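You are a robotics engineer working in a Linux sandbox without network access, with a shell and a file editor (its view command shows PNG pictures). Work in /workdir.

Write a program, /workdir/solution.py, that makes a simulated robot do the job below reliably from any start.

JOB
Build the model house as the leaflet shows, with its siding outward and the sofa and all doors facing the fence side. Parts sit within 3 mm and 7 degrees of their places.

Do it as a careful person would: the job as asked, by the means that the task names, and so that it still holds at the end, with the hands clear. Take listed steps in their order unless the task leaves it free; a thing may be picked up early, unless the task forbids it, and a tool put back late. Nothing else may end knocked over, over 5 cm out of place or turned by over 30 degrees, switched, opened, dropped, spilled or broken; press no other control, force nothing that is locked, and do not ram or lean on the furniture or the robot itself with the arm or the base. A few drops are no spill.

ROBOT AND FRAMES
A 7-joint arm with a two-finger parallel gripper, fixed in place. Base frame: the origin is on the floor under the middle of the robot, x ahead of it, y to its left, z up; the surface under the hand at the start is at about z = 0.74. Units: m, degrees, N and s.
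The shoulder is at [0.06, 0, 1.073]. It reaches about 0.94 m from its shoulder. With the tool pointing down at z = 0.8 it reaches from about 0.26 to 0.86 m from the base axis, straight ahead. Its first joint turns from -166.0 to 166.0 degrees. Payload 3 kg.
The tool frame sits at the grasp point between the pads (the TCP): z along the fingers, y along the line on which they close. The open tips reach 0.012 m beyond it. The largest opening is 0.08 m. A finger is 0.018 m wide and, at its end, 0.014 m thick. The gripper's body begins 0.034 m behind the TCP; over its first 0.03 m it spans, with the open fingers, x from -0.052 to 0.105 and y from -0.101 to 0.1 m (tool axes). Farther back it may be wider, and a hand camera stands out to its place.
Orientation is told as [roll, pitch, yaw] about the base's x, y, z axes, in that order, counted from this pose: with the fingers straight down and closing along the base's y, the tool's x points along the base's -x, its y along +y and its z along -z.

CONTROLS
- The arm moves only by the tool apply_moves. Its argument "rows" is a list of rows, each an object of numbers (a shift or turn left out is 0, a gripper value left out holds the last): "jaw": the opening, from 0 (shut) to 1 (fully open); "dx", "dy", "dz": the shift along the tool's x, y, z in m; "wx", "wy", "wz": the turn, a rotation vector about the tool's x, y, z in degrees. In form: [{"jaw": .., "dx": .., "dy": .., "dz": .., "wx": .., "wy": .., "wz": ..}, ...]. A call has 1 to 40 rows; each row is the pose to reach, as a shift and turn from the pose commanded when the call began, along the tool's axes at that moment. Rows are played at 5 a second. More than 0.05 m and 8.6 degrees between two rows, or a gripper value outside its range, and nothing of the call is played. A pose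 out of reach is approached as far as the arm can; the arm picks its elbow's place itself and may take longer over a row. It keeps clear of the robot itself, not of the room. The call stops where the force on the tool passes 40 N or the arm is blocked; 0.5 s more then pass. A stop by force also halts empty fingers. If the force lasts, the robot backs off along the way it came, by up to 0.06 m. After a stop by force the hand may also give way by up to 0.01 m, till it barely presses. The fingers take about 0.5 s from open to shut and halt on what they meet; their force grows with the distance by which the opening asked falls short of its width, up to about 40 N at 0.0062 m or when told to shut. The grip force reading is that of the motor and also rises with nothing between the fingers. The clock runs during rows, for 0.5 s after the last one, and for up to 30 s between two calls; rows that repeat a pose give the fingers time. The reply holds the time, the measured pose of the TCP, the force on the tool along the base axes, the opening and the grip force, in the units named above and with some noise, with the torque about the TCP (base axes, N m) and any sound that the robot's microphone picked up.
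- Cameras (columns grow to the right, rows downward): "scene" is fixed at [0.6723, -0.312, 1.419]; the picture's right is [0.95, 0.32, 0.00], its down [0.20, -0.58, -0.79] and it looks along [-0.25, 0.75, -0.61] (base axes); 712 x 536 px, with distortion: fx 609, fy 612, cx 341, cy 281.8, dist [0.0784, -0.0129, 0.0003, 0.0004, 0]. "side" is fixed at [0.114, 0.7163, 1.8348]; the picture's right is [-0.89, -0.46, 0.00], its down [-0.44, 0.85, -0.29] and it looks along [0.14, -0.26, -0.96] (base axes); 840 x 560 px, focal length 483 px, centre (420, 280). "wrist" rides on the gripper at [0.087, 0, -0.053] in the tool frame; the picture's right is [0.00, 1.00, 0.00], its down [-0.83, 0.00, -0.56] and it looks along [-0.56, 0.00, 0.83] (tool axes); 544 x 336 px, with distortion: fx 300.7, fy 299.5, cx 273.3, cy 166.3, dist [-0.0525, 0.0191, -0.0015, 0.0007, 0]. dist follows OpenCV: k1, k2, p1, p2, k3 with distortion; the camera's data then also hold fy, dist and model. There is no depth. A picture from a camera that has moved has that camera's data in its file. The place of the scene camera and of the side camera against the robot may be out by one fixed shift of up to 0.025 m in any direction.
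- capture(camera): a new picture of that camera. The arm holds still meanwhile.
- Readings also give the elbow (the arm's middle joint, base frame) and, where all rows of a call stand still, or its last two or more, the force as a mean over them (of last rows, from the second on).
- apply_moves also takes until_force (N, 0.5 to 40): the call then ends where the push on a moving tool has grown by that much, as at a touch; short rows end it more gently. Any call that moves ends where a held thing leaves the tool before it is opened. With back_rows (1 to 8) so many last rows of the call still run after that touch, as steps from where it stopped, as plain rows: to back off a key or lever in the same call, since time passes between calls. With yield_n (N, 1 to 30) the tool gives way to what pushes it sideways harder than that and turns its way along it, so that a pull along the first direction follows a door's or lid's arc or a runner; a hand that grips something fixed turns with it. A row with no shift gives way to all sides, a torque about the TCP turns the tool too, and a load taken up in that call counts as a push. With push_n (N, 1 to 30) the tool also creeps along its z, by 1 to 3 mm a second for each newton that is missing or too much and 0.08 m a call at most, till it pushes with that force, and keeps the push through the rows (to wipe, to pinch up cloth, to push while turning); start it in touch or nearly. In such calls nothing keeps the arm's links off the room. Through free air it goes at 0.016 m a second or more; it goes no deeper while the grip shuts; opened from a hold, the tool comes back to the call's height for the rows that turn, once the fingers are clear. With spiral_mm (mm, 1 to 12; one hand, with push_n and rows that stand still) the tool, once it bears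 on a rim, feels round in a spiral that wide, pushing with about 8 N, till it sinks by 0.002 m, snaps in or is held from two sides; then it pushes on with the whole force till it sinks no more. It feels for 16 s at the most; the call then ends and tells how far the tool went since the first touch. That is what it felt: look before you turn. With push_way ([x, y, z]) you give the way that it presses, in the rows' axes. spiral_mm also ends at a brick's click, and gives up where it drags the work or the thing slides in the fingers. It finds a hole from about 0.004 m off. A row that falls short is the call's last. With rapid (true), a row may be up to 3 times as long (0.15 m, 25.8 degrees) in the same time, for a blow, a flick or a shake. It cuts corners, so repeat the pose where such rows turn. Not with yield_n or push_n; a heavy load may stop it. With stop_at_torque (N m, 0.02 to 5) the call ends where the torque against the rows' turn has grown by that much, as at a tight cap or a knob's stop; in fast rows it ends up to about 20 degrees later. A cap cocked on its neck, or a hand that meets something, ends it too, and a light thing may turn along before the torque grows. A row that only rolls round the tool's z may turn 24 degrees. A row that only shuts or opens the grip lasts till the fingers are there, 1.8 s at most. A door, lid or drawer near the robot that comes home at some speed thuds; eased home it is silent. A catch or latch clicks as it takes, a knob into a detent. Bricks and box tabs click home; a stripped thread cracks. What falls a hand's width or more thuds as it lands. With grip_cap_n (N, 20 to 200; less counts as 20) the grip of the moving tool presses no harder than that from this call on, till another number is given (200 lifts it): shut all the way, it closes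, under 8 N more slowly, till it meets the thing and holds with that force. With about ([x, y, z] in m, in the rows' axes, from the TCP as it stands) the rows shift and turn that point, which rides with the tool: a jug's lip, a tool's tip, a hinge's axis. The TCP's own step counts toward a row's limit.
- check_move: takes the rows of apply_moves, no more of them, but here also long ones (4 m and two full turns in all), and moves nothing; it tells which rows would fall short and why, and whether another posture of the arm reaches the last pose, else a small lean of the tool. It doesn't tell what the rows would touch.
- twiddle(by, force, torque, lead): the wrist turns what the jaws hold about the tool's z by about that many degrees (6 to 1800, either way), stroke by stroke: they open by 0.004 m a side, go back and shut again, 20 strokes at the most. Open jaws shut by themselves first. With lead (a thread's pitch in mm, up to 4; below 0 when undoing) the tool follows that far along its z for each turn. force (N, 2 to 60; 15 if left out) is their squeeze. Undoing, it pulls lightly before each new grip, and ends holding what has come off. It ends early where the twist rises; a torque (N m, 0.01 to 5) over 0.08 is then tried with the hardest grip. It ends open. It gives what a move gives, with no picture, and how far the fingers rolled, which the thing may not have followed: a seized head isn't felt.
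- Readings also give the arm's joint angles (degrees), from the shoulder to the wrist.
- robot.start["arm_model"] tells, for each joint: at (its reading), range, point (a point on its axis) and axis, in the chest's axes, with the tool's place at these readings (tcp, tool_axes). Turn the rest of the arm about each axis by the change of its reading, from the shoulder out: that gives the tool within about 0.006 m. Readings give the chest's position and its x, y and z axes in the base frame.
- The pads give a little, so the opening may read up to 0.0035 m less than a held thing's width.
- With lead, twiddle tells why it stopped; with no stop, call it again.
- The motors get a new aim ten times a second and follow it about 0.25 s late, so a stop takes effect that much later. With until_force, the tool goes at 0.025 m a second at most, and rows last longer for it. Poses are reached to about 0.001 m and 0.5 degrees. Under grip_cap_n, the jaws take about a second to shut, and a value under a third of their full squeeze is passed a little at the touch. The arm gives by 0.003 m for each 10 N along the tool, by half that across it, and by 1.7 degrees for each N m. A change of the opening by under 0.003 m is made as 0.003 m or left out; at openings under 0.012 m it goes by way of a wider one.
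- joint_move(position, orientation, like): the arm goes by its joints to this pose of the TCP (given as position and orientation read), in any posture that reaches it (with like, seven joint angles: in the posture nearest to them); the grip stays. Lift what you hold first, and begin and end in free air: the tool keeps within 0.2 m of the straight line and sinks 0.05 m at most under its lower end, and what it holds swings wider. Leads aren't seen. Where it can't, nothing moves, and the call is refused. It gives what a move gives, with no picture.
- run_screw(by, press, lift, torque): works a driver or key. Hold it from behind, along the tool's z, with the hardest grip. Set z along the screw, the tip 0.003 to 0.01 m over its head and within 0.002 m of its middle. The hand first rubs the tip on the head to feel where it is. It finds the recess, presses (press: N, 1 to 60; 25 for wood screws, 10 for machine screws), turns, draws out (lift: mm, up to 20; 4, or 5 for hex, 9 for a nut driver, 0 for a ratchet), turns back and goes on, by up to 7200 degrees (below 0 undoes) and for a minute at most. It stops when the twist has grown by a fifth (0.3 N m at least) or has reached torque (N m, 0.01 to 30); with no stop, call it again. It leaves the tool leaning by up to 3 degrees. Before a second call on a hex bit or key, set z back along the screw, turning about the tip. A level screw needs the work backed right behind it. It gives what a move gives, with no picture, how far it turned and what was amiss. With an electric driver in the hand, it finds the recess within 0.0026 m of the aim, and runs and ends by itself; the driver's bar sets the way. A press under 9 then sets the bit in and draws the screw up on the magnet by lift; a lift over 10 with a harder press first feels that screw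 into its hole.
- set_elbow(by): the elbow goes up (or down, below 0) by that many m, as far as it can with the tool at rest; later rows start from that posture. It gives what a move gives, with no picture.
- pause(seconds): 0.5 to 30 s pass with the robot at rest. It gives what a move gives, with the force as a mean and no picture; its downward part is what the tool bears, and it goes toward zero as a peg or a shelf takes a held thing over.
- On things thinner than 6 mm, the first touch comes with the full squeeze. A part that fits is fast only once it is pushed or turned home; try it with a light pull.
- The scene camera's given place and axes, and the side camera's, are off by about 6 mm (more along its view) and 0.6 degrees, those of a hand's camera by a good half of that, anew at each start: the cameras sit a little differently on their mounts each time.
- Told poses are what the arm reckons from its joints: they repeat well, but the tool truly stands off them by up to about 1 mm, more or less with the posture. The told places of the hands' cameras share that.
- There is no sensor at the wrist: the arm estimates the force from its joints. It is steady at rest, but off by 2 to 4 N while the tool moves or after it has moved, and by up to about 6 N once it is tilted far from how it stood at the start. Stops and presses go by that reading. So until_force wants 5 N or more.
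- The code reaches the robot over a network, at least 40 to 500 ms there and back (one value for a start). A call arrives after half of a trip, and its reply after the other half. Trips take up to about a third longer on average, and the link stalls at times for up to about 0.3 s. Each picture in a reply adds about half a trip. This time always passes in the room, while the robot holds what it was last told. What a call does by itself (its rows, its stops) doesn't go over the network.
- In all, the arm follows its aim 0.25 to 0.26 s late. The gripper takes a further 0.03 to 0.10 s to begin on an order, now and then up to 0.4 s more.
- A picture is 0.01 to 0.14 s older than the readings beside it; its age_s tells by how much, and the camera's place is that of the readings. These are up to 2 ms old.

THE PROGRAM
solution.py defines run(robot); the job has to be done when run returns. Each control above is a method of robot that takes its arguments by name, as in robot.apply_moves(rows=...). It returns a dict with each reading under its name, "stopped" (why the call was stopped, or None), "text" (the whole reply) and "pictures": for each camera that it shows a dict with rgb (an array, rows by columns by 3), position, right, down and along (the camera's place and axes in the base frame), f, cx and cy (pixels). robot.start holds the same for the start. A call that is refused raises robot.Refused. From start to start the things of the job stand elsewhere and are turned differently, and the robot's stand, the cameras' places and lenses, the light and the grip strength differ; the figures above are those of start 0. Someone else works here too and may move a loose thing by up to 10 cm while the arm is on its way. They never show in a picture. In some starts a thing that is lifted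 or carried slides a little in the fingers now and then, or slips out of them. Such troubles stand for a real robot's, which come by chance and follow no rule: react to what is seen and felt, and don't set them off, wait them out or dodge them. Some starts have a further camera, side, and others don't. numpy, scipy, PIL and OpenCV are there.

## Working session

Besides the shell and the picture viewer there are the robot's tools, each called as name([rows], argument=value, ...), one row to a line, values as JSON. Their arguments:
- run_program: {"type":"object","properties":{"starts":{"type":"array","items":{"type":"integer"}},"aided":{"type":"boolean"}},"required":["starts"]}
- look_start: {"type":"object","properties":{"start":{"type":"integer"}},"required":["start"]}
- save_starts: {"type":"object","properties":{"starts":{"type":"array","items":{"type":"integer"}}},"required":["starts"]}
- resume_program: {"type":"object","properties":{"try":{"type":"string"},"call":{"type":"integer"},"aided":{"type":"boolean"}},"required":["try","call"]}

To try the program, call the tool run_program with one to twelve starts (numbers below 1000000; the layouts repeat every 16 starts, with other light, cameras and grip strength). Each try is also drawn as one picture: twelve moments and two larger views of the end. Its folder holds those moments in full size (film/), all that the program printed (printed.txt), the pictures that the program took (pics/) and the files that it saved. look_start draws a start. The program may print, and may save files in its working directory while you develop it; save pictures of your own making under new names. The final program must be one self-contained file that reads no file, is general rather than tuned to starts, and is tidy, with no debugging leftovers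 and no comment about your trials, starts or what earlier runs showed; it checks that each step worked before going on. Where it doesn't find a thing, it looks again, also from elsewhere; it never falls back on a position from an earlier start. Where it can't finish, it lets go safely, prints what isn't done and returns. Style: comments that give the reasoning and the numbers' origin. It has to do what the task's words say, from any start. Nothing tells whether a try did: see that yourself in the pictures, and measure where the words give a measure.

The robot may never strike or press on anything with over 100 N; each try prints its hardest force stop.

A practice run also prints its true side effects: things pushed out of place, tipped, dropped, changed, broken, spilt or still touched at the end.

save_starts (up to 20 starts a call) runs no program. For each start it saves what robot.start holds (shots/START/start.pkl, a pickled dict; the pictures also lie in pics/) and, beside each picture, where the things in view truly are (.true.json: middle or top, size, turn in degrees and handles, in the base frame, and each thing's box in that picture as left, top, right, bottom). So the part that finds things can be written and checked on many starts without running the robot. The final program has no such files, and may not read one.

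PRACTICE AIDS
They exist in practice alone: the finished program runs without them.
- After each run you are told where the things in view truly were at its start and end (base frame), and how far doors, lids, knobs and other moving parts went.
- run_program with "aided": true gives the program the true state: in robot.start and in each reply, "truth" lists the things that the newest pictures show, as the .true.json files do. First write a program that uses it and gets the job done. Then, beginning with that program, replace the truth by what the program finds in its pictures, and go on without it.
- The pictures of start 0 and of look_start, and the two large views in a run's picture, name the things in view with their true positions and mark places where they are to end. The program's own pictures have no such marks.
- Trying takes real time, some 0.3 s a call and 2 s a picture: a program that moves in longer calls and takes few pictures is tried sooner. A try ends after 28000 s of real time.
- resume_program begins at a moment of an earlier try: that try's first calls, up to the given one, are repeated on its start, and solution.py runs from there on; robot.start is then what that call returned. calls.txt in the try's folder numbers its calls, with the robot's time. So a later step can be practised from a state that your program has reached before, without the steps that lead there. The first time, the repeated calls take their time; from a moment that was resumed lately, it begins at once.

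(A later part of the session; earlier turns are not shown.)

```bash
cd /workdir; ls; wc -l src/*.py
```

```text
bak
dev
lay.py
pics
runs
shots
solution.py
src
start0
   207 src/a_geom.py
   317 src/b_kit.py
   284 src/c_view.py
   112 src/d_find.py
   215 src/d_trace.py
   211 src/e_arm.py
   297 src/f_plan.py
    79 src/g_move.py
   214 src/h_survey.py
   171 src/h_track.py
    73 src/i_a_drag.py
   246 src/i_build.py
  2426 total
```

```bash
cd /workdir; cat src/i_build.py
```

```text
# ---------------------------------------------------------------- building

SOFT_GRIP, FULL_GRIP = 20, 200
EASY = 5   # the cost of a carry that no detour could better by much


class Builder(Dragger):
    """Takes the parts to their places."""

    def __init__(self, robot):
        super().__init__(robot)
        self.done = []
        self.leg = None          # the carry that is under way
        self.target = None       # and the Place where it was to end
        self.just_found = None   # a part that was seen from all sides a moment ago

    def build(self):
        for step in STEPS:
            # A mishap may have knocked other parts, and after the garage the house is closed.
            if self.insist(step) > 1 or step.name in ("garage", STEPS[-1].name):
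                self.mend()

    def insist(self, step):
        """Does a step; tells how many tries that took."""
        for tries in range(1, 9):
            try:
                self.recover(step)
                self.do(step)
                self.done.append(step)
                return tries
            except Trouble as trouble:
                print(f"{step.name}: {trouble}")
        raise Trouble(f"the {step.name} couldn't be built in")

    def mend(self):
        """Looks at the work from all sides, and does those steps again whose parts don't sit."""
        views = self.look_round(self.things["base"].at[:3, 3] + 0.03 * Z, 0.33, 58)
        self.see_stand(views, "base")
        for step in [step for step in STEPS if step in self.done]:
            name = self.used[step.name]
            if self.open_to(views, name) and not self.seen_at(views, name, step.place):
                self.done.remove(step)
                self.lose(name)
                self.insist(step)

    def recover(self, step):
        """Gets back to empty fingers and a known pose for every part."""
        if self.held and self.arm.gripping:
            self.put_aside()
        if self.held:
            self.lost[self.held.name], self.held = self.held.moved(self.arm.at @ self.held.at, False), None
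        for name in list(self.lost):
            self.find_again(name, step.place)
            self.just_found = name

    def do(self, step):
        names = [b.name for b in self.things.values() if b.shape is step.shape and b.name not in self.used.values()]
        for _ in range(6):
            parts = [self.things[name] for name in ([self.used[step.name]] if step.name in self.used else names)]
            if self.sits(parts[0], step.place):
                return self.put(parts[0].moved(self.goal(step.place)), self.used[step.place.carrier])
            routes = [route for route in (self.route(part, step.place) for part in parts) if route]
            if not routes:
                self.drag_clear(min(parts, key=lambda part: np.linalg.norm(part.at[:3, 3] - SHOULDER)))
                raise Trouble("it had to be dragged clear first")
            _, self.leg, self.target = min(routes, key=lambda route: route[0])
            self.used[step.name] = self.leg.start.name
            self.take(self.leg)
            self.set_down(self.target)
        raise Trouble("it doesn't get nearer to its place")

    def free_spots(self, room, count=3):
        """The roomiest spots of the table within easy reach, well apart (mm, in its frame)."""
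        spots = np.array([(x, y, 0) for x in range(-500, 501, 25) for y in range(-270, 151, 25)], float)
        points = apply(self.top.at, spots * MM)
        reach = np.linalg.norm((points - SHOULDER)[:, :2], axis=1)
        # A round part may roll, so the table's edge counts like an obstacle.
        inside = np.minimum((TABLE_TOP.high - np.abs(spots * MM))[:, :2].min(1), 0.15)
        merit = np.array([room.gap(point[None], most) for point, most in zip(points, inside)])
        merit -= 0.25 * np.abs(reach - 0.5)
        for _ in range(count):
            best = spots[merit.argmax()]
            merit[np.linalg.norm(spots - best, axis=1) < 120] = -np.inf
            yield best

    def parks(self, part):
        """Places where a part can be set down, to be taken another way."""
        long = (part.shape.high - part.shape.low)[0]
        out = [slot for slot, room in self.slots if part.shape not in LOOSE.values() and long <= room
               and all(apart(self.goal(slot), body.at)[0] > 0.02 for body in self.things.values())]
        for spot, rest in itertools.product(self.free_spots(self.room(part.name, -1)), rests_of(part.shape)):
            upright = rest[0][2, 2] > 0.999
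            yaws = range(0, max(part.shape.period, 1) if upright else 360, 45)
            out += [Place(None, (*spot, yaw), 0, rest=rest) for yaw in yaws]
        return out

    def route(self, part, home):
        """The cheapest way home as (cost, first Leg, the Place where that ends), or None."""
        room, stands = self.room(part.name), {}

        def stand(at):
            if at.tobytes() not in stands:
                stands[at.tobytes()] = Stand(part.moved(at), room)
            return stands[at.tobytes()]

        start, end = self.stand_of(part), stand(self.goal(home))
        leg = start.carry_to(end)
        if leg and leg.cost < EASY:
            return leg.cost, leg, home
        parks = self.parks(part)
        stops = [(stand(self.goal(place)), stand(self.spot(place) @ place.settled)) for place in parks]
        way = cheapest_way([(start, start), (end, end), *stops], np.array([0, 0] + [place.cost for place in parks]))
        return way and (*way[:2], [None, home, *parks][way[2]])

    def hold_at(self, place):
        """The Hold with which the part in the fingers can be left at a Place, or None."""
        return Stand(self.held.moved(self.goal(place), False), self.room()).hold(self.leg.index, False)

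    def put_aside(self):
        """Sets the part down again; on the bare table, if it didn't go into the rack."""
        holds = [(self.hold_at(place), place) for place in self.parks(self.held)
                 if not place.carrier or place.carrier != self.target.carrier]
        holds = [(hold.cost + place.cost, place) for hold, place in holds if hold]
        if not holds:
            raise Trouble("there is no place to put it down")
        self.set_down(min(holds, key=lambda pair: pair[0])[1])

    def take(self, leg):
        name, grasp = leg.start.name, leg.grasp
        grip = leg.take.like @ grasp.tool
        views = self.side_view(name, leg.start.at @ grip)
        self.travel(raised(backed(leg.start.at @ grip), STANDOFF - BACK), leg.take.opening)
        found = self.see_part(views + [self.arm.look()], name)
        if found.merit > LIKELY:
            self.follow(found.body)
        elif name != self.just_found:
            self.lose(name)
            raise Trouble("it isn't where it was")
        self.just_found, tool = None, self.things[name].at @ grip
        self.arm.go([raised(backed(tool), 0.75 * STANDOFF - BACK)])
        if self.arm.go([backed(tool), tool], row=0.005, until_force=PUSH):
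            self.arm.learn()
        elif apart(self.arm.at, tool)[0] < 2 * MM:   # the fingertips have come down beside a flat part
            self.arm.go([raised(self.arm.at, 1 * MM)])
        else:
            self.give_up(name, leg.take.opening, "the fingers met something")
        # Closing centres the part between the pads and squares it; along the pads it stays put.
        off = step_of(inv(self.arm.at) @ tool) * [1, 0, 1, 0, 1, 0]
        # Pads that wedge a part against what it stands on press hard, so the full squeeze comes in the air.
        self.arm.grip(0, grip_cap_n=SOFT_GRIP)
        if not -4.5 * MM < self.arm.width - grasp.width < 1.5 * MM:
            self.give_up(name, leg.take.opening, "the jaws didn't close on it")
        self.held = Body(name, self.things.pop(name).shape, from_step(off) @ inv(grasp.tool), held=True)
        self.arm.gripping, start = True, self.arm.aim
        self.arm.play([raised(start, h * MM) for h in (1, 3, 6)])
        self.arm.play([raised(start, h * MM) for h in (10, 18, 30, 45)], 0,
                      grip_cap_n=FULL_GRIP if grasp.area > 40 else SOFT_GRIP)

    def let_go(self, opening):
        self.arm.grip(opening)
        out = backed(self.arm.aim)
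        self.arm.play([between(self.arm.aim, out, share) for share in (0.12, 0.32, 0.6, 1)]
                      + [raised(out, share * (STANDOFF - BACK)) for share in (0.6, 1)])

    def give_up(self, name, opening, reason):
        self.lose(name)
        self.let_go(opening)
        raise Trouble(reason)

    def set_down(self, place):
        """Takes the part in the fingers to a Place, feels it in and lets go."""
        def tool_for(offset):
            return self.spot(place) @ offset @ place.rest @ hold.like @ inv(self.held.at)

        def miss():
            return (self.arm.at @ self.held.at @ inv(hold.like) - self.goal(place))[:3, 3]

        def height():
            return miss()[2]

        def look(blocked):
            view = self.arm.look()
            self.see_held(view, blocked)
            if place.carrier:
                self.see_carrier([view], self.used[place.carrier])

        self.target, hold, inside = place, None, place.entry - 1.5 * MM
        for tries in range(6):
            if not hold or np.linalg.norm(miss()[:2]) > 0.025 or height() > place.lead_in[0][2, 3] + 0.045:
                hold = self.hold_at(place)
                if not hold:
                    raise Trouble("the hand has no room at its place")
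                self.travel(raised(tool_for(place.lead_in[0]), 0.02))
                look(blocked=False)
                continue
            # A part that got as far as the rim only has to come up a little for the next try.
            way = place.lead_in if height() > place.entry + 5 * MM else [shift(z=place.entry + 8 * MM), place.lead_in[-1]]
            self.arm.go([tool_for(way[0])], row=0.008)
            if self.arm.go([tool_for(p) for p in way[1:]], row=3 * MM, until_force=TOUCH):
                self.arm.learn()
                self.arm.go([tool_for(shift(z=-2.5 * MM))], row=1.2 * MM, until_force=TOUCH)
            if height() > place.seat:
                look(blocked=True)
            if max(place.seat, inside) < height() < place.entry + 3 * MM and np.linalg.norm(miss()[:2]) < 1.2 * MM:
                self.arm.feel_down(PUSH, 3 * MM)
                look(blocked=True)
            if place.seat < height() < inside:
                self.arm.go([raised(self.arm.aim, -height() - 2.5 * MM)], row=1.2 * MM, until_force=PUSH)
            # One that is in but twice goes no deeper may sit lower in the fingers; the last look tells.
            if height() < place.seat or (tries > 1 and height() < inside):
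                return self.leave(place, hold)
        raise Trouble("it doesn't go in")

    def leave(self, place, hold):
        name, carrier = self.held.name, self.used.get(place.carrier)
        self.put(self.held.moved(self.goal(place) @ hold.like, False), carrier)
        self.held = None
        self.let_go(hold.opening)
        views = [self.arm.look()] + self.side_view(name, self.arm.aim)
        if carrier:
            self.see_carrier(views, carrier)
        if not self.seen_at(views, name, place):
            self.lose(name)
            raise Trouble("it doesn't seem to sit right")

    def finish(self):
        """Leaves nothing in the fingers and the hand well clear."""
        try:
            if self.held and self.arm.gripping:
                self.put_aside()
        except Trouble:
            if self.held and self.arm.gripping:
                self.arm.gripping = False
                self.arm.go([raised(self.arm.aim, self.table - self.arm.aim[2, 3])], row=4 * MM, until_force=TOUCH)
                self.let_go(min(self.arm.width + 6 * MM, FULL_OPENING))
        self.arm.go([raised(self.arm.aim, max(0, self.table + 0.25 - self.arm.aim[2, 3]))])


def run(robot):
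    builder = Builder(robot)
    try:
        builder.survey()
        builder.build()
    except Trouble as trouble:
        print(f"Stopped: {trouble}. Not done:", ", ".join(step.name for step in STEPS if step not in builder.done))
    builder.finish()
```

```bash
cd /workdir; cat src/a_geom.py src/b_kit.py
```

```text
import functools
import itertools

import cv2
import numpy as np
from scipy import ndimage
from scipy.sparse.csgraph import dijkstra
from scipy.spatial import ConvexHull, cKDTree
from scipy.spatial.transform import Rotation

MM = 1e-3
X, Y, Z = np.eye(3)


# ---------------------------------------------------------------- poses
# A pose is a 4 x 4 matrix; lengths are in m and angles in degrees.

def pose(p=(0, 0, 0), rot=np.eye(3)):
    out = np.eye(4)
    out[:3, :3], out[:3, 3] = rot, p
    return out


def shift(x=0.0, y=0.0, z=0.0):
    return pose((x, y, z))


def turn(axis, degrees):
    return pose(rot=cv2.Rodrigues(unit(axis) * np.radians(degrees))[0])


def flat(x, y, z, yaw):
    return shift(x, y, z) @ turn(Z, yaw)


def inv(a):
    return pose(-a[:3, :3].T @ a[:3, 3], a[:3, :3].T)


def apply(a, points):
    return np.asarray(points, float) @ a[:3, :3].T + a[:3, 3]


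def unit(v):
    v = np.asarray(v, float)
    return v / np.maximum(np.linalg.norm(v, axis=-1, keepdims=True), 1e-12)


def yaw_of(a):
    return np.degrees(np.arctan2(a[1, 0], a[0, 0]))


def wrap(degrees, period=360.0):
    return (degrees + period / 2) % period - period / 2


def step_of(a):
    """A pose as six numbers: its shift and its rotation vector (radians)."""
    return np.r_[a[:3, 3], Rotation.from_matrix(a[:3, :3]).as_rotvec()]


def from_step(six):
    return pose(six[:3], cv2.Rodrigues(np.array(six[3:], float))[0])


def apart(a, b):
    """Distance and angle between two poses."""
    six = step_of(inv(a) @ b)
    return np.linalg.norm(six[:3]), np.degrees(np.linalg.norm(six[3:]))


def raised(a, height):
    return shift(z=height) @ a


# The six ways in which a box can lie, and all 24 in which it can stand square to the axes.
SIDES_UP = [np.eye(4), turn(X, 90), turn(X, -90), turn(Y, 90), turn(Y, -90), turn(X, 180)]
SQUARE_TURNS = np.array([(turn(Z, a) @ side)[:3, :3] for side in SIDES_UP for a in range(0, 360, 90)])


# ---------------------------------------------------------------- shapes

def box(x, y, z):
    """The corners of a box; a single number is a width about zero."""
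    spans = [(-s / 2, s / 2) if np.isscalar(s) else s for s in (x, y, z)]
    return np.array(list(itertools.product(*spans)), float)


def rect(cx, cy, wide, deep, z):
    return np.array([(cx + i * wide / 2, cy + j * deep / 2, z)
                     for i, j in ((-1, -1), (1, -1), (1, 1), (-1, 1))])


def circle(cx, cy, diameter, z, n=32):
    a = np.arange(n) * 2 * np.pi / n
    return np.c_[cx + diameter / 2 * np.cos(a), cy + diameter / 2 * np.sin(a), np.full(n, z)]


def drum(diameter, z0, z1, n=32):
    return np.r_[circle(0, 0, diameter, z0, n), circle(0, 0, diameter, z1, n)]


def facets(corners):
    """The hull of some points and the distinct planes (n, d) that bound it."""
    hull = ConvexHull(corners)
    _, first, which = np.unique(np.round(hull.equations, 5) + 0.0, axis=0,
                                return_index=True, return_inverse=True)
    return hull, hull.equations[first], which.ravel()


def outside(planes, points):
    """How far points are outside a convex solid; a lower bound that is exact over its faces."""
    return (planes[:, :3] @ points.T + planes[:, 3:]).max(0)


class Shape:
    """What a thing looks like and what room it takes, given in mm.

    It is made of convex solids, which hide things and collide, of edges, which
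    are looked for in pictures, and of spots whose paint is known.
    """
    EDGE_STEP = 1.0
    halo = 0.5 * MM   # how much larger it counts where it may hide another thing
    paints = ()       # none for a thing whose paint isn't known all over

    def __init__(self):
        self.solids, self.corners, self._lines, self._spots = [], [], [], []

    def line(self, a, b, n1, n2=None, bevel=0.0, rim_only=False):
        """An edge between faces with these normals; rim_only: seen as an outline alone."""
        self._lines.append((np.array(a, float), np.array(b, float), unit(n1),
                            unit(n1 if n2 is None else n2), bevel, rim_only))

    def loop(self, points, normal):
        for a, b in zip(points, np.roll(points, -1, axis=0)):
            self.line(a, b, normal)

    def spots(self, points, normal, paint):
        self._spots += [(p, normal, paint) for p in np.reshape(points, (-1, 3))]

    def solid(self, corners, paint=None, bevel=0.0, edges=True, step=5.0):
        """edges: True, False, or a test of an edge's two ends."""
        corners = np.asarray(corners, float)
        hull, planes, which = facets(corners)
        self.solids.append(planes * [1, 1, 1, MM])
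        self.corners.append(corners[hull.vertices] * MM)
        for i, beside in enumerate(hull.neighbors if edges else ()):
            for k, j in enumerate(beside):
                if which[i] < which[j]:
                    a, b = corners[np.delete(hull.simplices[i], k)]
                    n1, n2 = planes[which[i], :3], planes[which[j], :3]
                    if edges is True or edges(a, b):
                        self.line(a, b, n1, n2, bevel, rim_only=n1 @ n2 > 0.9)
        for i, plane in enumerate(planes if paint else ()):
            face = corners[np.unique(hull.simplices[which == i])]
            area = sum(np.linalg.norm(np.cross(*(t[1:] - t[0]))) / 2
                       for t in corners[hull.simplices[which == i]])
            count = int(np.clip(round(area / step ** 2), 1, 40))
            mix = np.random.default_rng(i).dirichlet(np.full(len(face), 0.6), count)
            self.spots(0.75 * mix @ face + 0.25 * face.mean(0), plane[:3], paint)
        return self

    def finish(self):
        """Turns the edges into samples, each on the axis of its edge's rounding."""
        rows = []
        for index, (a, b, n1, n2, bevel, rim_only) in enumerate(self._lines):
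            length = np.linalg.norm(b - a)
            n = max(1, int(round(length / self.EDGE_STEP)))
            inward = -bevel * (n1 + n2) / (1 + n1 @ n2)
            for s in (np.arange(n) + 0.5) / n:
                rows.append(np.r_[(a + s * (b - a) + inward) * MM, (b - a) / length, n1, n2,
                                  bevel * MM, rim_only, index])
        rows = np.reshape(rows, (-1, 15))
        self.points, self.along, self.n1, self.n2 = np.split(rows[:, :12], 4, axis=1)
        self.bevel, self.rim_only, self.line_of = rows[:, 12], rows[:, 13] > 0, rows[:, 14].astype(int)
        self.sharp = self.points + (self.n1 + self.n2) * (
            self.bevel / (1 + (self.n1 * self.n2).sum(1)))[:, None]
        # Golden-ratio ranks: any leading share of them is spread evenly along an edge.
        self.rank = np.arange(len(rows)) * 0.6180339887 % 1
        self.spot_points = np.reshape([s[0] for s in self._spots], (-1, 3)) * MM
        self.spot_normals = np.reshape([s[1] for s in self._spots], (-1, 3)).astype(float)
        self.spot_paints = np.array([s[2] for s in self._spots])
        every = np.concatenate(self.corners)
        self.hull = every[ConvexHull(every).vertices]
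        self.low, self.high = every.min(0), every.max(0)
        self.middle = (self.low + self.high) / 2
        self.radius = np.linalg.norm(every - self.middle, axis=1).max()
        return self

    def first_hit(self, eye, points, grow=0.0):
        """What share of each sight line from the eye to a point is free of the solids (own frame)."""
        share, rays = np.ones(len(points)), points - eye
        reach = np.clip(rays @ (self.middle - eye) / (rays * rays).sum(1), 0, 1)
        near = np.flatnonzero(np.linalg.norm(eye + reach[:, None] * rays - self.middle, axis=1)
                              < self.radius + abs(grow))
        for planes in self.solids if len(near) else ():
            start = planes[:, :3] @ eye + planes[:, 3] - grow
            rate = planes[:, :3] @ rays[near].T
            at = -start[:, None] / np.where(np.abs(rate) < 1e-12, 1e-12, rate)
            enter = np.maximum(np.where(rate < 0, at, 0).max(0), 0)
            leave = np.where(rate >= 0, at, 1).min(0)
            share[near] = np.minimum(share[near], np.where(enter < leave, enter, 1))
        return share

    def clearance(self, points):
        """How far points (own frame) are outside all the solids."""
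        return np.min([outside(planes, points) for planes in self.solids], axis=0)
# ---------------------------------------------------------------- the kit
# All sizes are in mm, measured once on close pictures of the parts. A part's frame has z up,
# its origin in the middle of the face it rests on when built in, and its front (siding, door,
# seat) toward -y. The base's origin is the middle of its lawn, with the fence side toward -y.

HOUSE_X, HOUSE_Y = -75.0, 35.0
WALL_HIGH, TAB_DEEP = 62.0, 8.0


def above(z):
    return lambda a, b: max(a[2], b[2]) > z + 0.01


def on_front(s, y, cx, wide, z0, z1, paint=None):
    """A painted rectangle on a face that looks toward -y."""
    s.loop(np.array([(cx - wide / 2, y, z0), (cx + wide / 2, y, z0),
                     (cx + wide / 2, y, z1), (cx - wide / 2, y, z1)]), -Y)
    if paint:
        s.spots([(cx + i * wide, y, z0 + k * (z1 - z0))
                 for i in (-0.25, 0, 0.25) for k in (0.25, 0.5, 0.75)], -Y, paint)


def make_base():
    s = Shape().solid(box(330, 210, (-20, 0)), edges=lambda a, b: min(a[2], b[2]) > -1)
    hx, hy = HOUSE_X, HOUSE_Y
    for opening in [(hx, hy - 45, 95.8, 6.7), (hx, hy + 45, 95.8, 6.7),
                    (hx - 63, hy, 6.7, 72.8), (hx + 63, hy, 6.7, 72.8),
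                    (-122, -88, 51.2, 5.7), (-28, -88, 51.2, 5.7),
                    (40, 45, 49.2, 67.2), (124, -45, 23.2, 29.2), (-93, 43, 45.2, 21.2)]:
        s.loop(rect(*opening, 0), Z)
    for ring in [(124, 52, 51.2), (124, 52, 64.3), (-41, 49, 19.2)]:
        s.loop(circle(*ring, 0, 48), Z)
    for x, y in ((hx - 8, -14), (hx + 8, -14), (18, 11), (62, 11)):   # path and driveway
        s.line((x, -105, 0), (x, y, 0), Z)
    s.spots([(x, y, 0) for x in (-155, -110, -40, 5, 80, 155) for y in (-70, -40)], Z, "green")
    s.spots([(x, y, 0) for x in (-155, 5, 80) for y in (10, 50, 95)], Z, "green")
    s.spots([(x, y, 0) for x in (-120, -95, -70, -45) for y in (10, 68)], Z, "wood")
    s.spots([(40, y, 0) for y in (-85, -55, -25, -5)], Z, "grey")
    s.spots([(40, 30, 0), (40, 60, 0), (124, 52, 0), (124, -45, 0)], Z, "wood")   # the recesses' floors
    return s.finish()


def make_table():
    """Its origin is the middle of its top, with the robot toward -y."""
    s = Shape().solid(box(1200, 700, (-25, 0)), bevel=2, edges=lambda a, b: min(a[2], b[2]) > -1)
    s.spots([(x, -330, 0) for x in range(-550, 551, 100)], Z, "table")
    s.spots([(x, y, 0) for x in (-580, 580) for y in range(-300, 100, 100)], Z, "table")
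    return s.finish()


def make_surroundings():
    """In the table's frame: the wall with its brochure rack, the water cooler and the dispenser."""
    s = Shape()
    for x, y in (((-900, 900), (290, 500)), ((-900, -620), (-150, 290)), ((650, 900), (150, 290))):
        s.solid(box(x, y, (0, 1000)), edges=False)
    return s.finish()


RACK_WALL_SLOTS = [(0, y) for y in (-67.5, -22.5, 22.5, 67.5)]
RACK_FENCE_SLOTS = [(x, 135.5) for x in (-45, 45)]


def make_rack(loaded=False):
    """Its origin lies on its top, midway between the two middle wall slots."""
    s = Shape().solid(box(176, (-89, 157), (-18, 0)), edges=above(-18))
    s.spots([(x, y, 0) for x in (-80, -68, 68, 80) for y in range(-80, 100, 30)], Z, "slate")
    s.spots([(x, y, 0) for x in (-70, -25, 25, 70) for y in (110, 150)], Z, "slate")
    for x, y in () if loaded else RACK_FENCE_SLOTS:
        s.loop(rect(x, y, 51.2, 5.7, 0), Z)
    for (_, y), side in itertools.product(() if loaded else RACK_WALL_SLOTS, (-3.35, 3.35)):
        s.line((-36, y + side, 0), (36, y + side, 0), Z)
    for _, y in RACK_WALL_SLOTS if loaded else ():
        s.solid(box(96, (y - 3, y + 3), (0, WALL_HIGH)), edges=lambda a, b: a[0] != b[0] and a[2] > 0)
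        s.spots([(x, y, WALL_HIGH) for x in range(-42, 43, 12)], Z, "wood")
    return s.finish()


def make_leaflet():
    """A board that leans back from its foot, with all the room under it counted as solid."""
    lean = turn(X, 60)
    face = apply(lean, rect(0, 155, 424, 310, 0)) + 2 * Z
    s = Shape().solid(np.r_[face, face * [1, 1, 0], rect(0, 90, 424, 180, 0)], edges=False)
    s.loop(face, lean[:3, 2])
    s.loop(apply(lean, rect(102, 45.5, 108, 69, 0)) + 2 * Z, lean[:3, 2])   # the view from above
    printed = {"green": [(60, 27), (90, 27), (132, 20), (150, 40), (-62, 38), (-85, 22)],
               "red": [(60, 48), (60, 68), (90, 48), (90, 68), (-120, 72), (-105, 68)],
               "paper": [(x, y) for x in (-185, -25, 25, 185) for y in (25, 60)]}
    for paint, places in printed.items():
        s.spots(apply(lean, [(x, y, 0) for x, y in places]) + 2 * Z, lean[:3, 2], paint)
    return s.finish()


def make_wall(long, windows, door=False, peg=False):
    s = Shape().solid(box(long, 6, (0, WALL_HIGH)))
    s.solid(box(long - 24, 6, (-TAB_DEEP, 0)), edges=False)
    for x in windows:
        on_front(s, -3, x, 22.5, 22.5, 47.5, "glass")
    if door:
        on_front(s, -3, 0, 19, 0, 45, "door")
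    if peg:
        s.solid(drum(5, WALL_HIGH, WALL_HIGH + 7.5, 12), edges=False)
    along = np.linspace(-long / 2 + 5, long / 2 - 5, 9)
    s.spots([(x, -3, z) for x in along for z in (52, 57)], -Y, "yellow")
    s.spots([(x, -3, z) for x in along[[0, 1, 2, 6, 7, 8]] for z in (8, 15)], -Y, "yellow")
    s.spots([(x, 3, z) for x in along for z in (15, 35, 55)], Y, "wood")
    s.spots([(x, 0, WALL_HIGH) for x in along], Z, "wood")
    for side in (-1, 1):
        s.spots([(side * long / 2, 0, z) for z in (10, 25, 40, 55)], side * X, "wood")
    return s.finish()


def make_fence():
    s = Shape().solid(box(76, 4.5, (0, 5)), "white", bevel=0.4)
    for x in range(-35, 36, 10):
        s.solid(box((x - 3, x + 3), 4.5, (5, 28)), "white", bevel=0.6, edges=above(5), step=8)
    s.solid(box(70, 3, (16, 20)), edges=False)
    s.solid(box(50, 4.5, (-TAB_DEEP, 0)), edges=False)
    return s.finish()


def make_sofa():
    s = Shape().solid(box(44, 20, (0, 14)), "blue", bevel=2,
                      edges=lambda a, b: min(a[2], b[2]) < 1 or max(a[1], b[1]) < 0)
    s.solid(box(43.6, (4, 10), (14, 26)), "blue", bevel=2, edges=above(14))
    for x in ((-21.8, -17), (17, 21.8)):
        s.solid(box(x, (-10, 4), (14, 20)), "blue", bevel=1.5,
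                edges=lambda a, b: max(a[2], b[2]) > 15 and min(a[1], b[1]) < 0)
    return s.finish()


def make_heater():
    s = Shape().solid(np.r_[drum(18, 0, 39), circle(0, 0, 16.5, 41), circle(0, 0, 13, 42)], edges=False)
    for a, b in zip(circle(0, 0, 18, 0), np.roll(circle(0, 0, 18, 0), 1, axis=0)):
        out = unit(a + b)
        s.line(a, b, out, -Z, bevel=1, rim_only=True)
        s.line(a + 42 * Z, b + 42 * Z, out, Z, bevel=3.5, rim_only=True)
        s.line(a + Z, a + 39 * Z, out, apply(turn(Z, 360 / 32), out), rim_only=True)
    for z in (10, 20, 30):
        for p in circle(0, 0, 18, z, 8):
            s.spots(p, unit(p * [1, 1, 0]), "steel")
    s.spots(circle(0, 0, 11, 42, 6), Z, "steel")
    return s.solid(drum(6, 42, 47, 16), edges=above(42)).finish()


def make_attic():
    s = Shape().solid(box(140, 100, (0, 8)), "wood", step=12)
    s.solid(box(50, 12, (8, 26)), "wood", bevel=0.8, step=8)
    for x in (-63, 63):
        s.loop(circle(x, 0, 6.6, 8, 16), Z)
    return s.finish()


ROOF_RIDGE, ROOF_EAVE = 44.0, 1.3
CHIMNEY_X = 52.0


def make_house_roof():
    def slope(y):
        return ROOF_RIDGE - abs(y) * (ROOF_RIDGE - ROOF_EAVE) / 56

    ends = [(x, y, slope(y)) for x in (-75, 75) for y in (-56, 0, 56)]
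    s = Shape().solid(np.r_[rect(0, 0, 150, 112, 0), ends], "red", step=12,
                      edges=lambda a, b: a[1] != 0 or b[1] != 0)
    s.solid(box((-43, 27), 12, (slope(6), 56)), "red", bevel=1.2, edges=above(slope(6)), step=8)
    half = 7.6
    for side in (-1, 1):
        normal = (0, side * (ROOF_RIDGE - ROOF_EAVE), 56)
        rim = [(CHIMNEY_X + i * half, side * j * half, slope(j * half))
               for i, j in ((-1, 0), (-1, 1), (1, 1), (1, 0))]
        for a, b in zip(rim, rim[1:]):
            s.line(a, b, normal)
    return s.finish()


def make_chimney():
    s = Shape().solid(box(14, 14, (0, 39)), "brick", bevel=0.5, edges=lambda a, b: min(a[2], b[2]) < 1)
    return s.solid(box(17, 17, (39, 43)), "dark", bevel=0.5).finish()


def make_garage():
    s = Shape().solid(box(48, 66, (0, 44)))
    s.loop(rect(0, 0, 38, 56, 44), Z)
    on_front(s, -33, 0, 38, 4, 36, "grey")
    for side in (-1, 1):
        s.spots([(side * 24, y, z) for y in (-24, -8, 8, 24) for z in (10, 22, 34)], side * X, "yellow")
        s.spots([(side * 21.5, y, 44) for y in (-24, -8, 8, 24)], Z, "yellow")
        s.spots([(x, side * 30.5, 44) for x in (-15, 0, 15)], Z, "yellow")
    s.spots([(x, 33, z) for x in (-10, 0, 10) for z in (12, 20, 28)], Y, "yellow")
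    s.spots([(x, y, 44) for x in (-10, 10) for y in (-18, 0, 18)], Z, "yellow")
    return s.finish()


def make_garage_roof():
    s = Shape().solid(box(54, 72, (0, 9)), "dark", bevel=0.5, step=10)
    s.loop(rect(0, 0, 37, 55, -8), -Z)
    s.spots([(x, y, -8) for x in range(-14, 15, 7) for y in range(-24, 25, 8)], -Z, "wood")
    return s.solid(box(37, 55, (-8, 0)), edges=False).finish()


def make_pool():
    s = Shape().solid(drum(50, 0, 20, 48))
    s.loop(circle(0, 0, 45, 20, 48), Z)
    s.spots(np.r_[circle(0, 0, 34, 20, 12), circle(0, 0, 16, 20, 6)], Z, "water")
    s.spots(circle(0, 0, 34, 0, 6), -Z, "white")
    for p in circle(0, 0, 50, 10, 8):
        s.spots(p, unit(p * [1, 1, 0]), "white")
    return s.finish()


def make_doghouse():
    ridge = [(0, -14, 30), (0, 14, 30)]
    s = Shape().solid(np.r_[box(22, 28, (0, 20)), ridge], bevel=0.6)
    s.spots([(x, -14, z) for x in (-3, 0, 3) for z in (6, 9, 12)], -Y, "hole")
    s.spots([(x, 14, z) for x in (-3, 0, 3) for z in (6, 9, 12)], Y, "orange")
    for side in (-1, 1):
        s.spots([(side * 11, y, z) for y in (-9, 0, 9) for z in (6, 14)], side * X, "orange")
        s.spots([(side * x, y, 30 - x * 10 / 11) for x in (3, 7) for y in (-9, 0, 9)],
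                unit((side * 10, 0, 11)), "orange")
    return s.finish()


def make_finger(side):
    """In the tool's axes, with its pad's face at y = 0."""
    s, mirror = Shape(), np.array([1, side, 1])
    s.solid(box(18, (0, 14.6), (-5, 12)) * mirror, edges=False)
    s.solid(np.r_[box(18, (9, 16), (-5, -4)), box(21, (17, 27), (-34, -19))] * mirror, edges=False)
    s.line(mirror * (9, 9.35, -3), mirror * (9, 9.35, 7), X)      # dark pad against white finger
    s.line(mirror * (9, 1, 10.15), mirror * (9, 8, 10.15), X)     # the pad's tip, rounded off
    s.line(mirror * (7, 8.55, -5.1), mirror * (-7, 8.55, -5.1), -Z)   # the pad's back
    s.halo = 2 * MM
    return s.finish()


def kind(shape, paints, period, grips=()):
    """Tells a shape what a search for it and a grasp on it have to know.

    paints: what to look for; period: the turn about z after which it is the same (0: round);
    grips: boxes with the axes along which the jaws may close on them.
    """
    shape.paints, shape.period, shape.grips = paints, period, grips
    shape.likes = [turn(Z, a) for a in np.arange(0, 360, period or 15)]
    return shape


def wall_kind(long, windows, **features):
    return kind(make_wall(long, windows, **features), ("yellow", "wood"), 360,
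                [(box(long, 6, (0, WALL_HIGH)), "y"), (box(long - 24, 6, (-TAB_DEEP, WALL_HIGH)), "z")])


BASE = kind(make_base(), ("green",), 360)
RACK, FULL_RACK = kind(make_rack(), ("slate",), 360), kind(make_rack(loaded=True), ("slate",), 360)
TABLE_TOP = kind(make_table(), ("table",), 360)
LEAFLET, SURROUNDINGS = make_leaflet(), make_surroundings()
LOOSE = {   # the large and plain ones first: each one found narrows the search for the rest
    "house roof": kind(make_house_roof(), ("red",), 360, [(box((-43, 27), 12, (40, 56)), "y")]),
    "attic floor": kind(make_attic(), ("wood",), 180, [(box(50, 12, (8, 26)), "xy")]),
    "garage": kind(make_garage(), ("yellow",), 360, [(box(48, 66, (0, 44)), "xy")]),
    "garage roof": kind(make_garage_roof(), ("dark",), 180, [(box(54, 72, (0, 9)), "xy")]),
    "pool": kind(make_pool(), ("water",), 0, [(box(6, 50, (0, 20)), "y")]),
    "sofa": kind(make_sofa(), ("blue",), 360, [(box(44, 20, (0, 19)), "x"), (box(44, 20, (0, 17)), "y")]),
    "doghouse": kind(make_doghouse(), ("orange",), 360, [(box(22, 28, (0, 20)), "x"), (box(20, 28, (0, 24)), "y")]),
    "chimney": kind(make_chimney(), ("brick", "dark"), 90,
                    [(box(17, 17, (39, 43)), "y"), (box(14, 14, (0, 39)), "y"), (box(14, 14, (0, 43)), "z")]),
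    "heater": kind(make_heater(), ("steel",), 0, [(box(6, 18, (0, 39)), "y"), (box(6, 6, (0, 47)), "z")]),
}
WALLS = {"end wall": wall_kind(96, [0], peg=True), "door wall": wall_kind(119, [-37, 37], door=True),
         "window wall": wall_kind(119, [-37, 0, 37])}
FENCE = kind(make_fence(), ("white",), 180, [(box(76, 4.5, (0, 28)), "xy"), (box(50, 4.5, (-TAB_DEEP, 28)), "z")])
KINDS = {**LOOSE, **WALLS, "fence": FENCE}


class Place:
    """Where a part is to go (mm, degrees), in the frame of what carries it.

    entry: how far above its place the part is when it starts to fit in.
    lead_in: the way down to there, as (shift along the part, height, tilt).
    rest: the pose in which it is let go at that spot, the one it settles in, and how unwelcome
    that is as a stop on the way.
    """

    def __init__(self, carrier, at, entry, lead_in=(), rest=(np.eye(4), np.eye(4), 1.5)):
        self.carrier, self.entry = carrier, entry * MM
        self.rest, self.settled, self.cost = rest
        self.seat = max(2 * MM, 0.3 * self.entry) if entry else 12 * MM   # from here it drops home by itself
        self.at = flat(*np.multiply(at[:3], MM), at[3])
        self.lead_in = [shift(x * MM, 0, z * MM) @ turn(Y, tilt)
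                        for x, z, tilt in [*(lead_in or [(0, entry + 12, 0)]), (0, entry + 3, 0)]]


class Step:
    def __init__(self, name, part, *place):
        self.name, self.shape, self.place = name, KINDS[part], Place(*place)


# A long wall has only 0.5 mm a side between the end walls, but these can lean outward a little.
# So one corner dips in first and pushes its end wall aside, which makes room for the other.
BETWEEN_WALLS = [(-2.5, WALL_HIGH + 14, 4), (-2.5, WALL_HIGH, 4), (2, WALL_HIGH, 4), (2, WALL_HIGH - 5, 0),
                 (0, WALL_HIGH - 9, 0)]

# The leaflet's steps 2 to 8. Within a step the lower part comes first, to leave the hand room.
STEPS = [
    Step("sofa", "sofa", "base", (-93, 43, -5, 0), 5),
    Step("heater", "heater", "base", (-41, 49, -7, 0), 7),
    Step("left wall", "end wall", "base", (HOUSE_X - 63, HOUSE_Y, 0, -90), TAB_DEEP),
    Step("right wall", "end wall", "base", (HOUSE_X + 63, HOUSE_Y, 0, 90), TAB_DEEP),
    Step("door wall", "door wall", "base", (HOUSE_X, HOUSE_Y - 45, 0, 0), TAB_DEEP, BETWEEN_WALLS),
    Step("window wall", "window wall", "base", (HOUSE_X, HOUSE_Y + 45, 0, 180), TAB_DEEP, BETWEEN_WALLS),
    Step("garage", "garage", "base", (40, 45, -5, 0), 5),
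    Step("attic floor", "attic floor", "base", (HOUSE_X, HOUSE_Y, WALL_HIGH, 0), 7.5),
    Step("garage roof", "garage roof", "garage", (0, 0, 44, 0), 8),
    Step("house roof", "house roof", "attic floor", (0, 0, 8, 0), 18),
    Step("pool", "pool", "base", (124, 52, -5, 0), 5),
    Step("doghouse", "doghouse", "base", (124, -45, -5, 0), 5),
    Step("chimney", "chimney", "house roof", (CHIMNEY_X, 0, 26, 0), 18),
    Step("right fence", "fence", "base", (-28, -88, 0, 0), TAB_DEEP),
    Step("left fence", "fence", "base", (-122, -88, 0, 0), TAB_DEEP),
]
```

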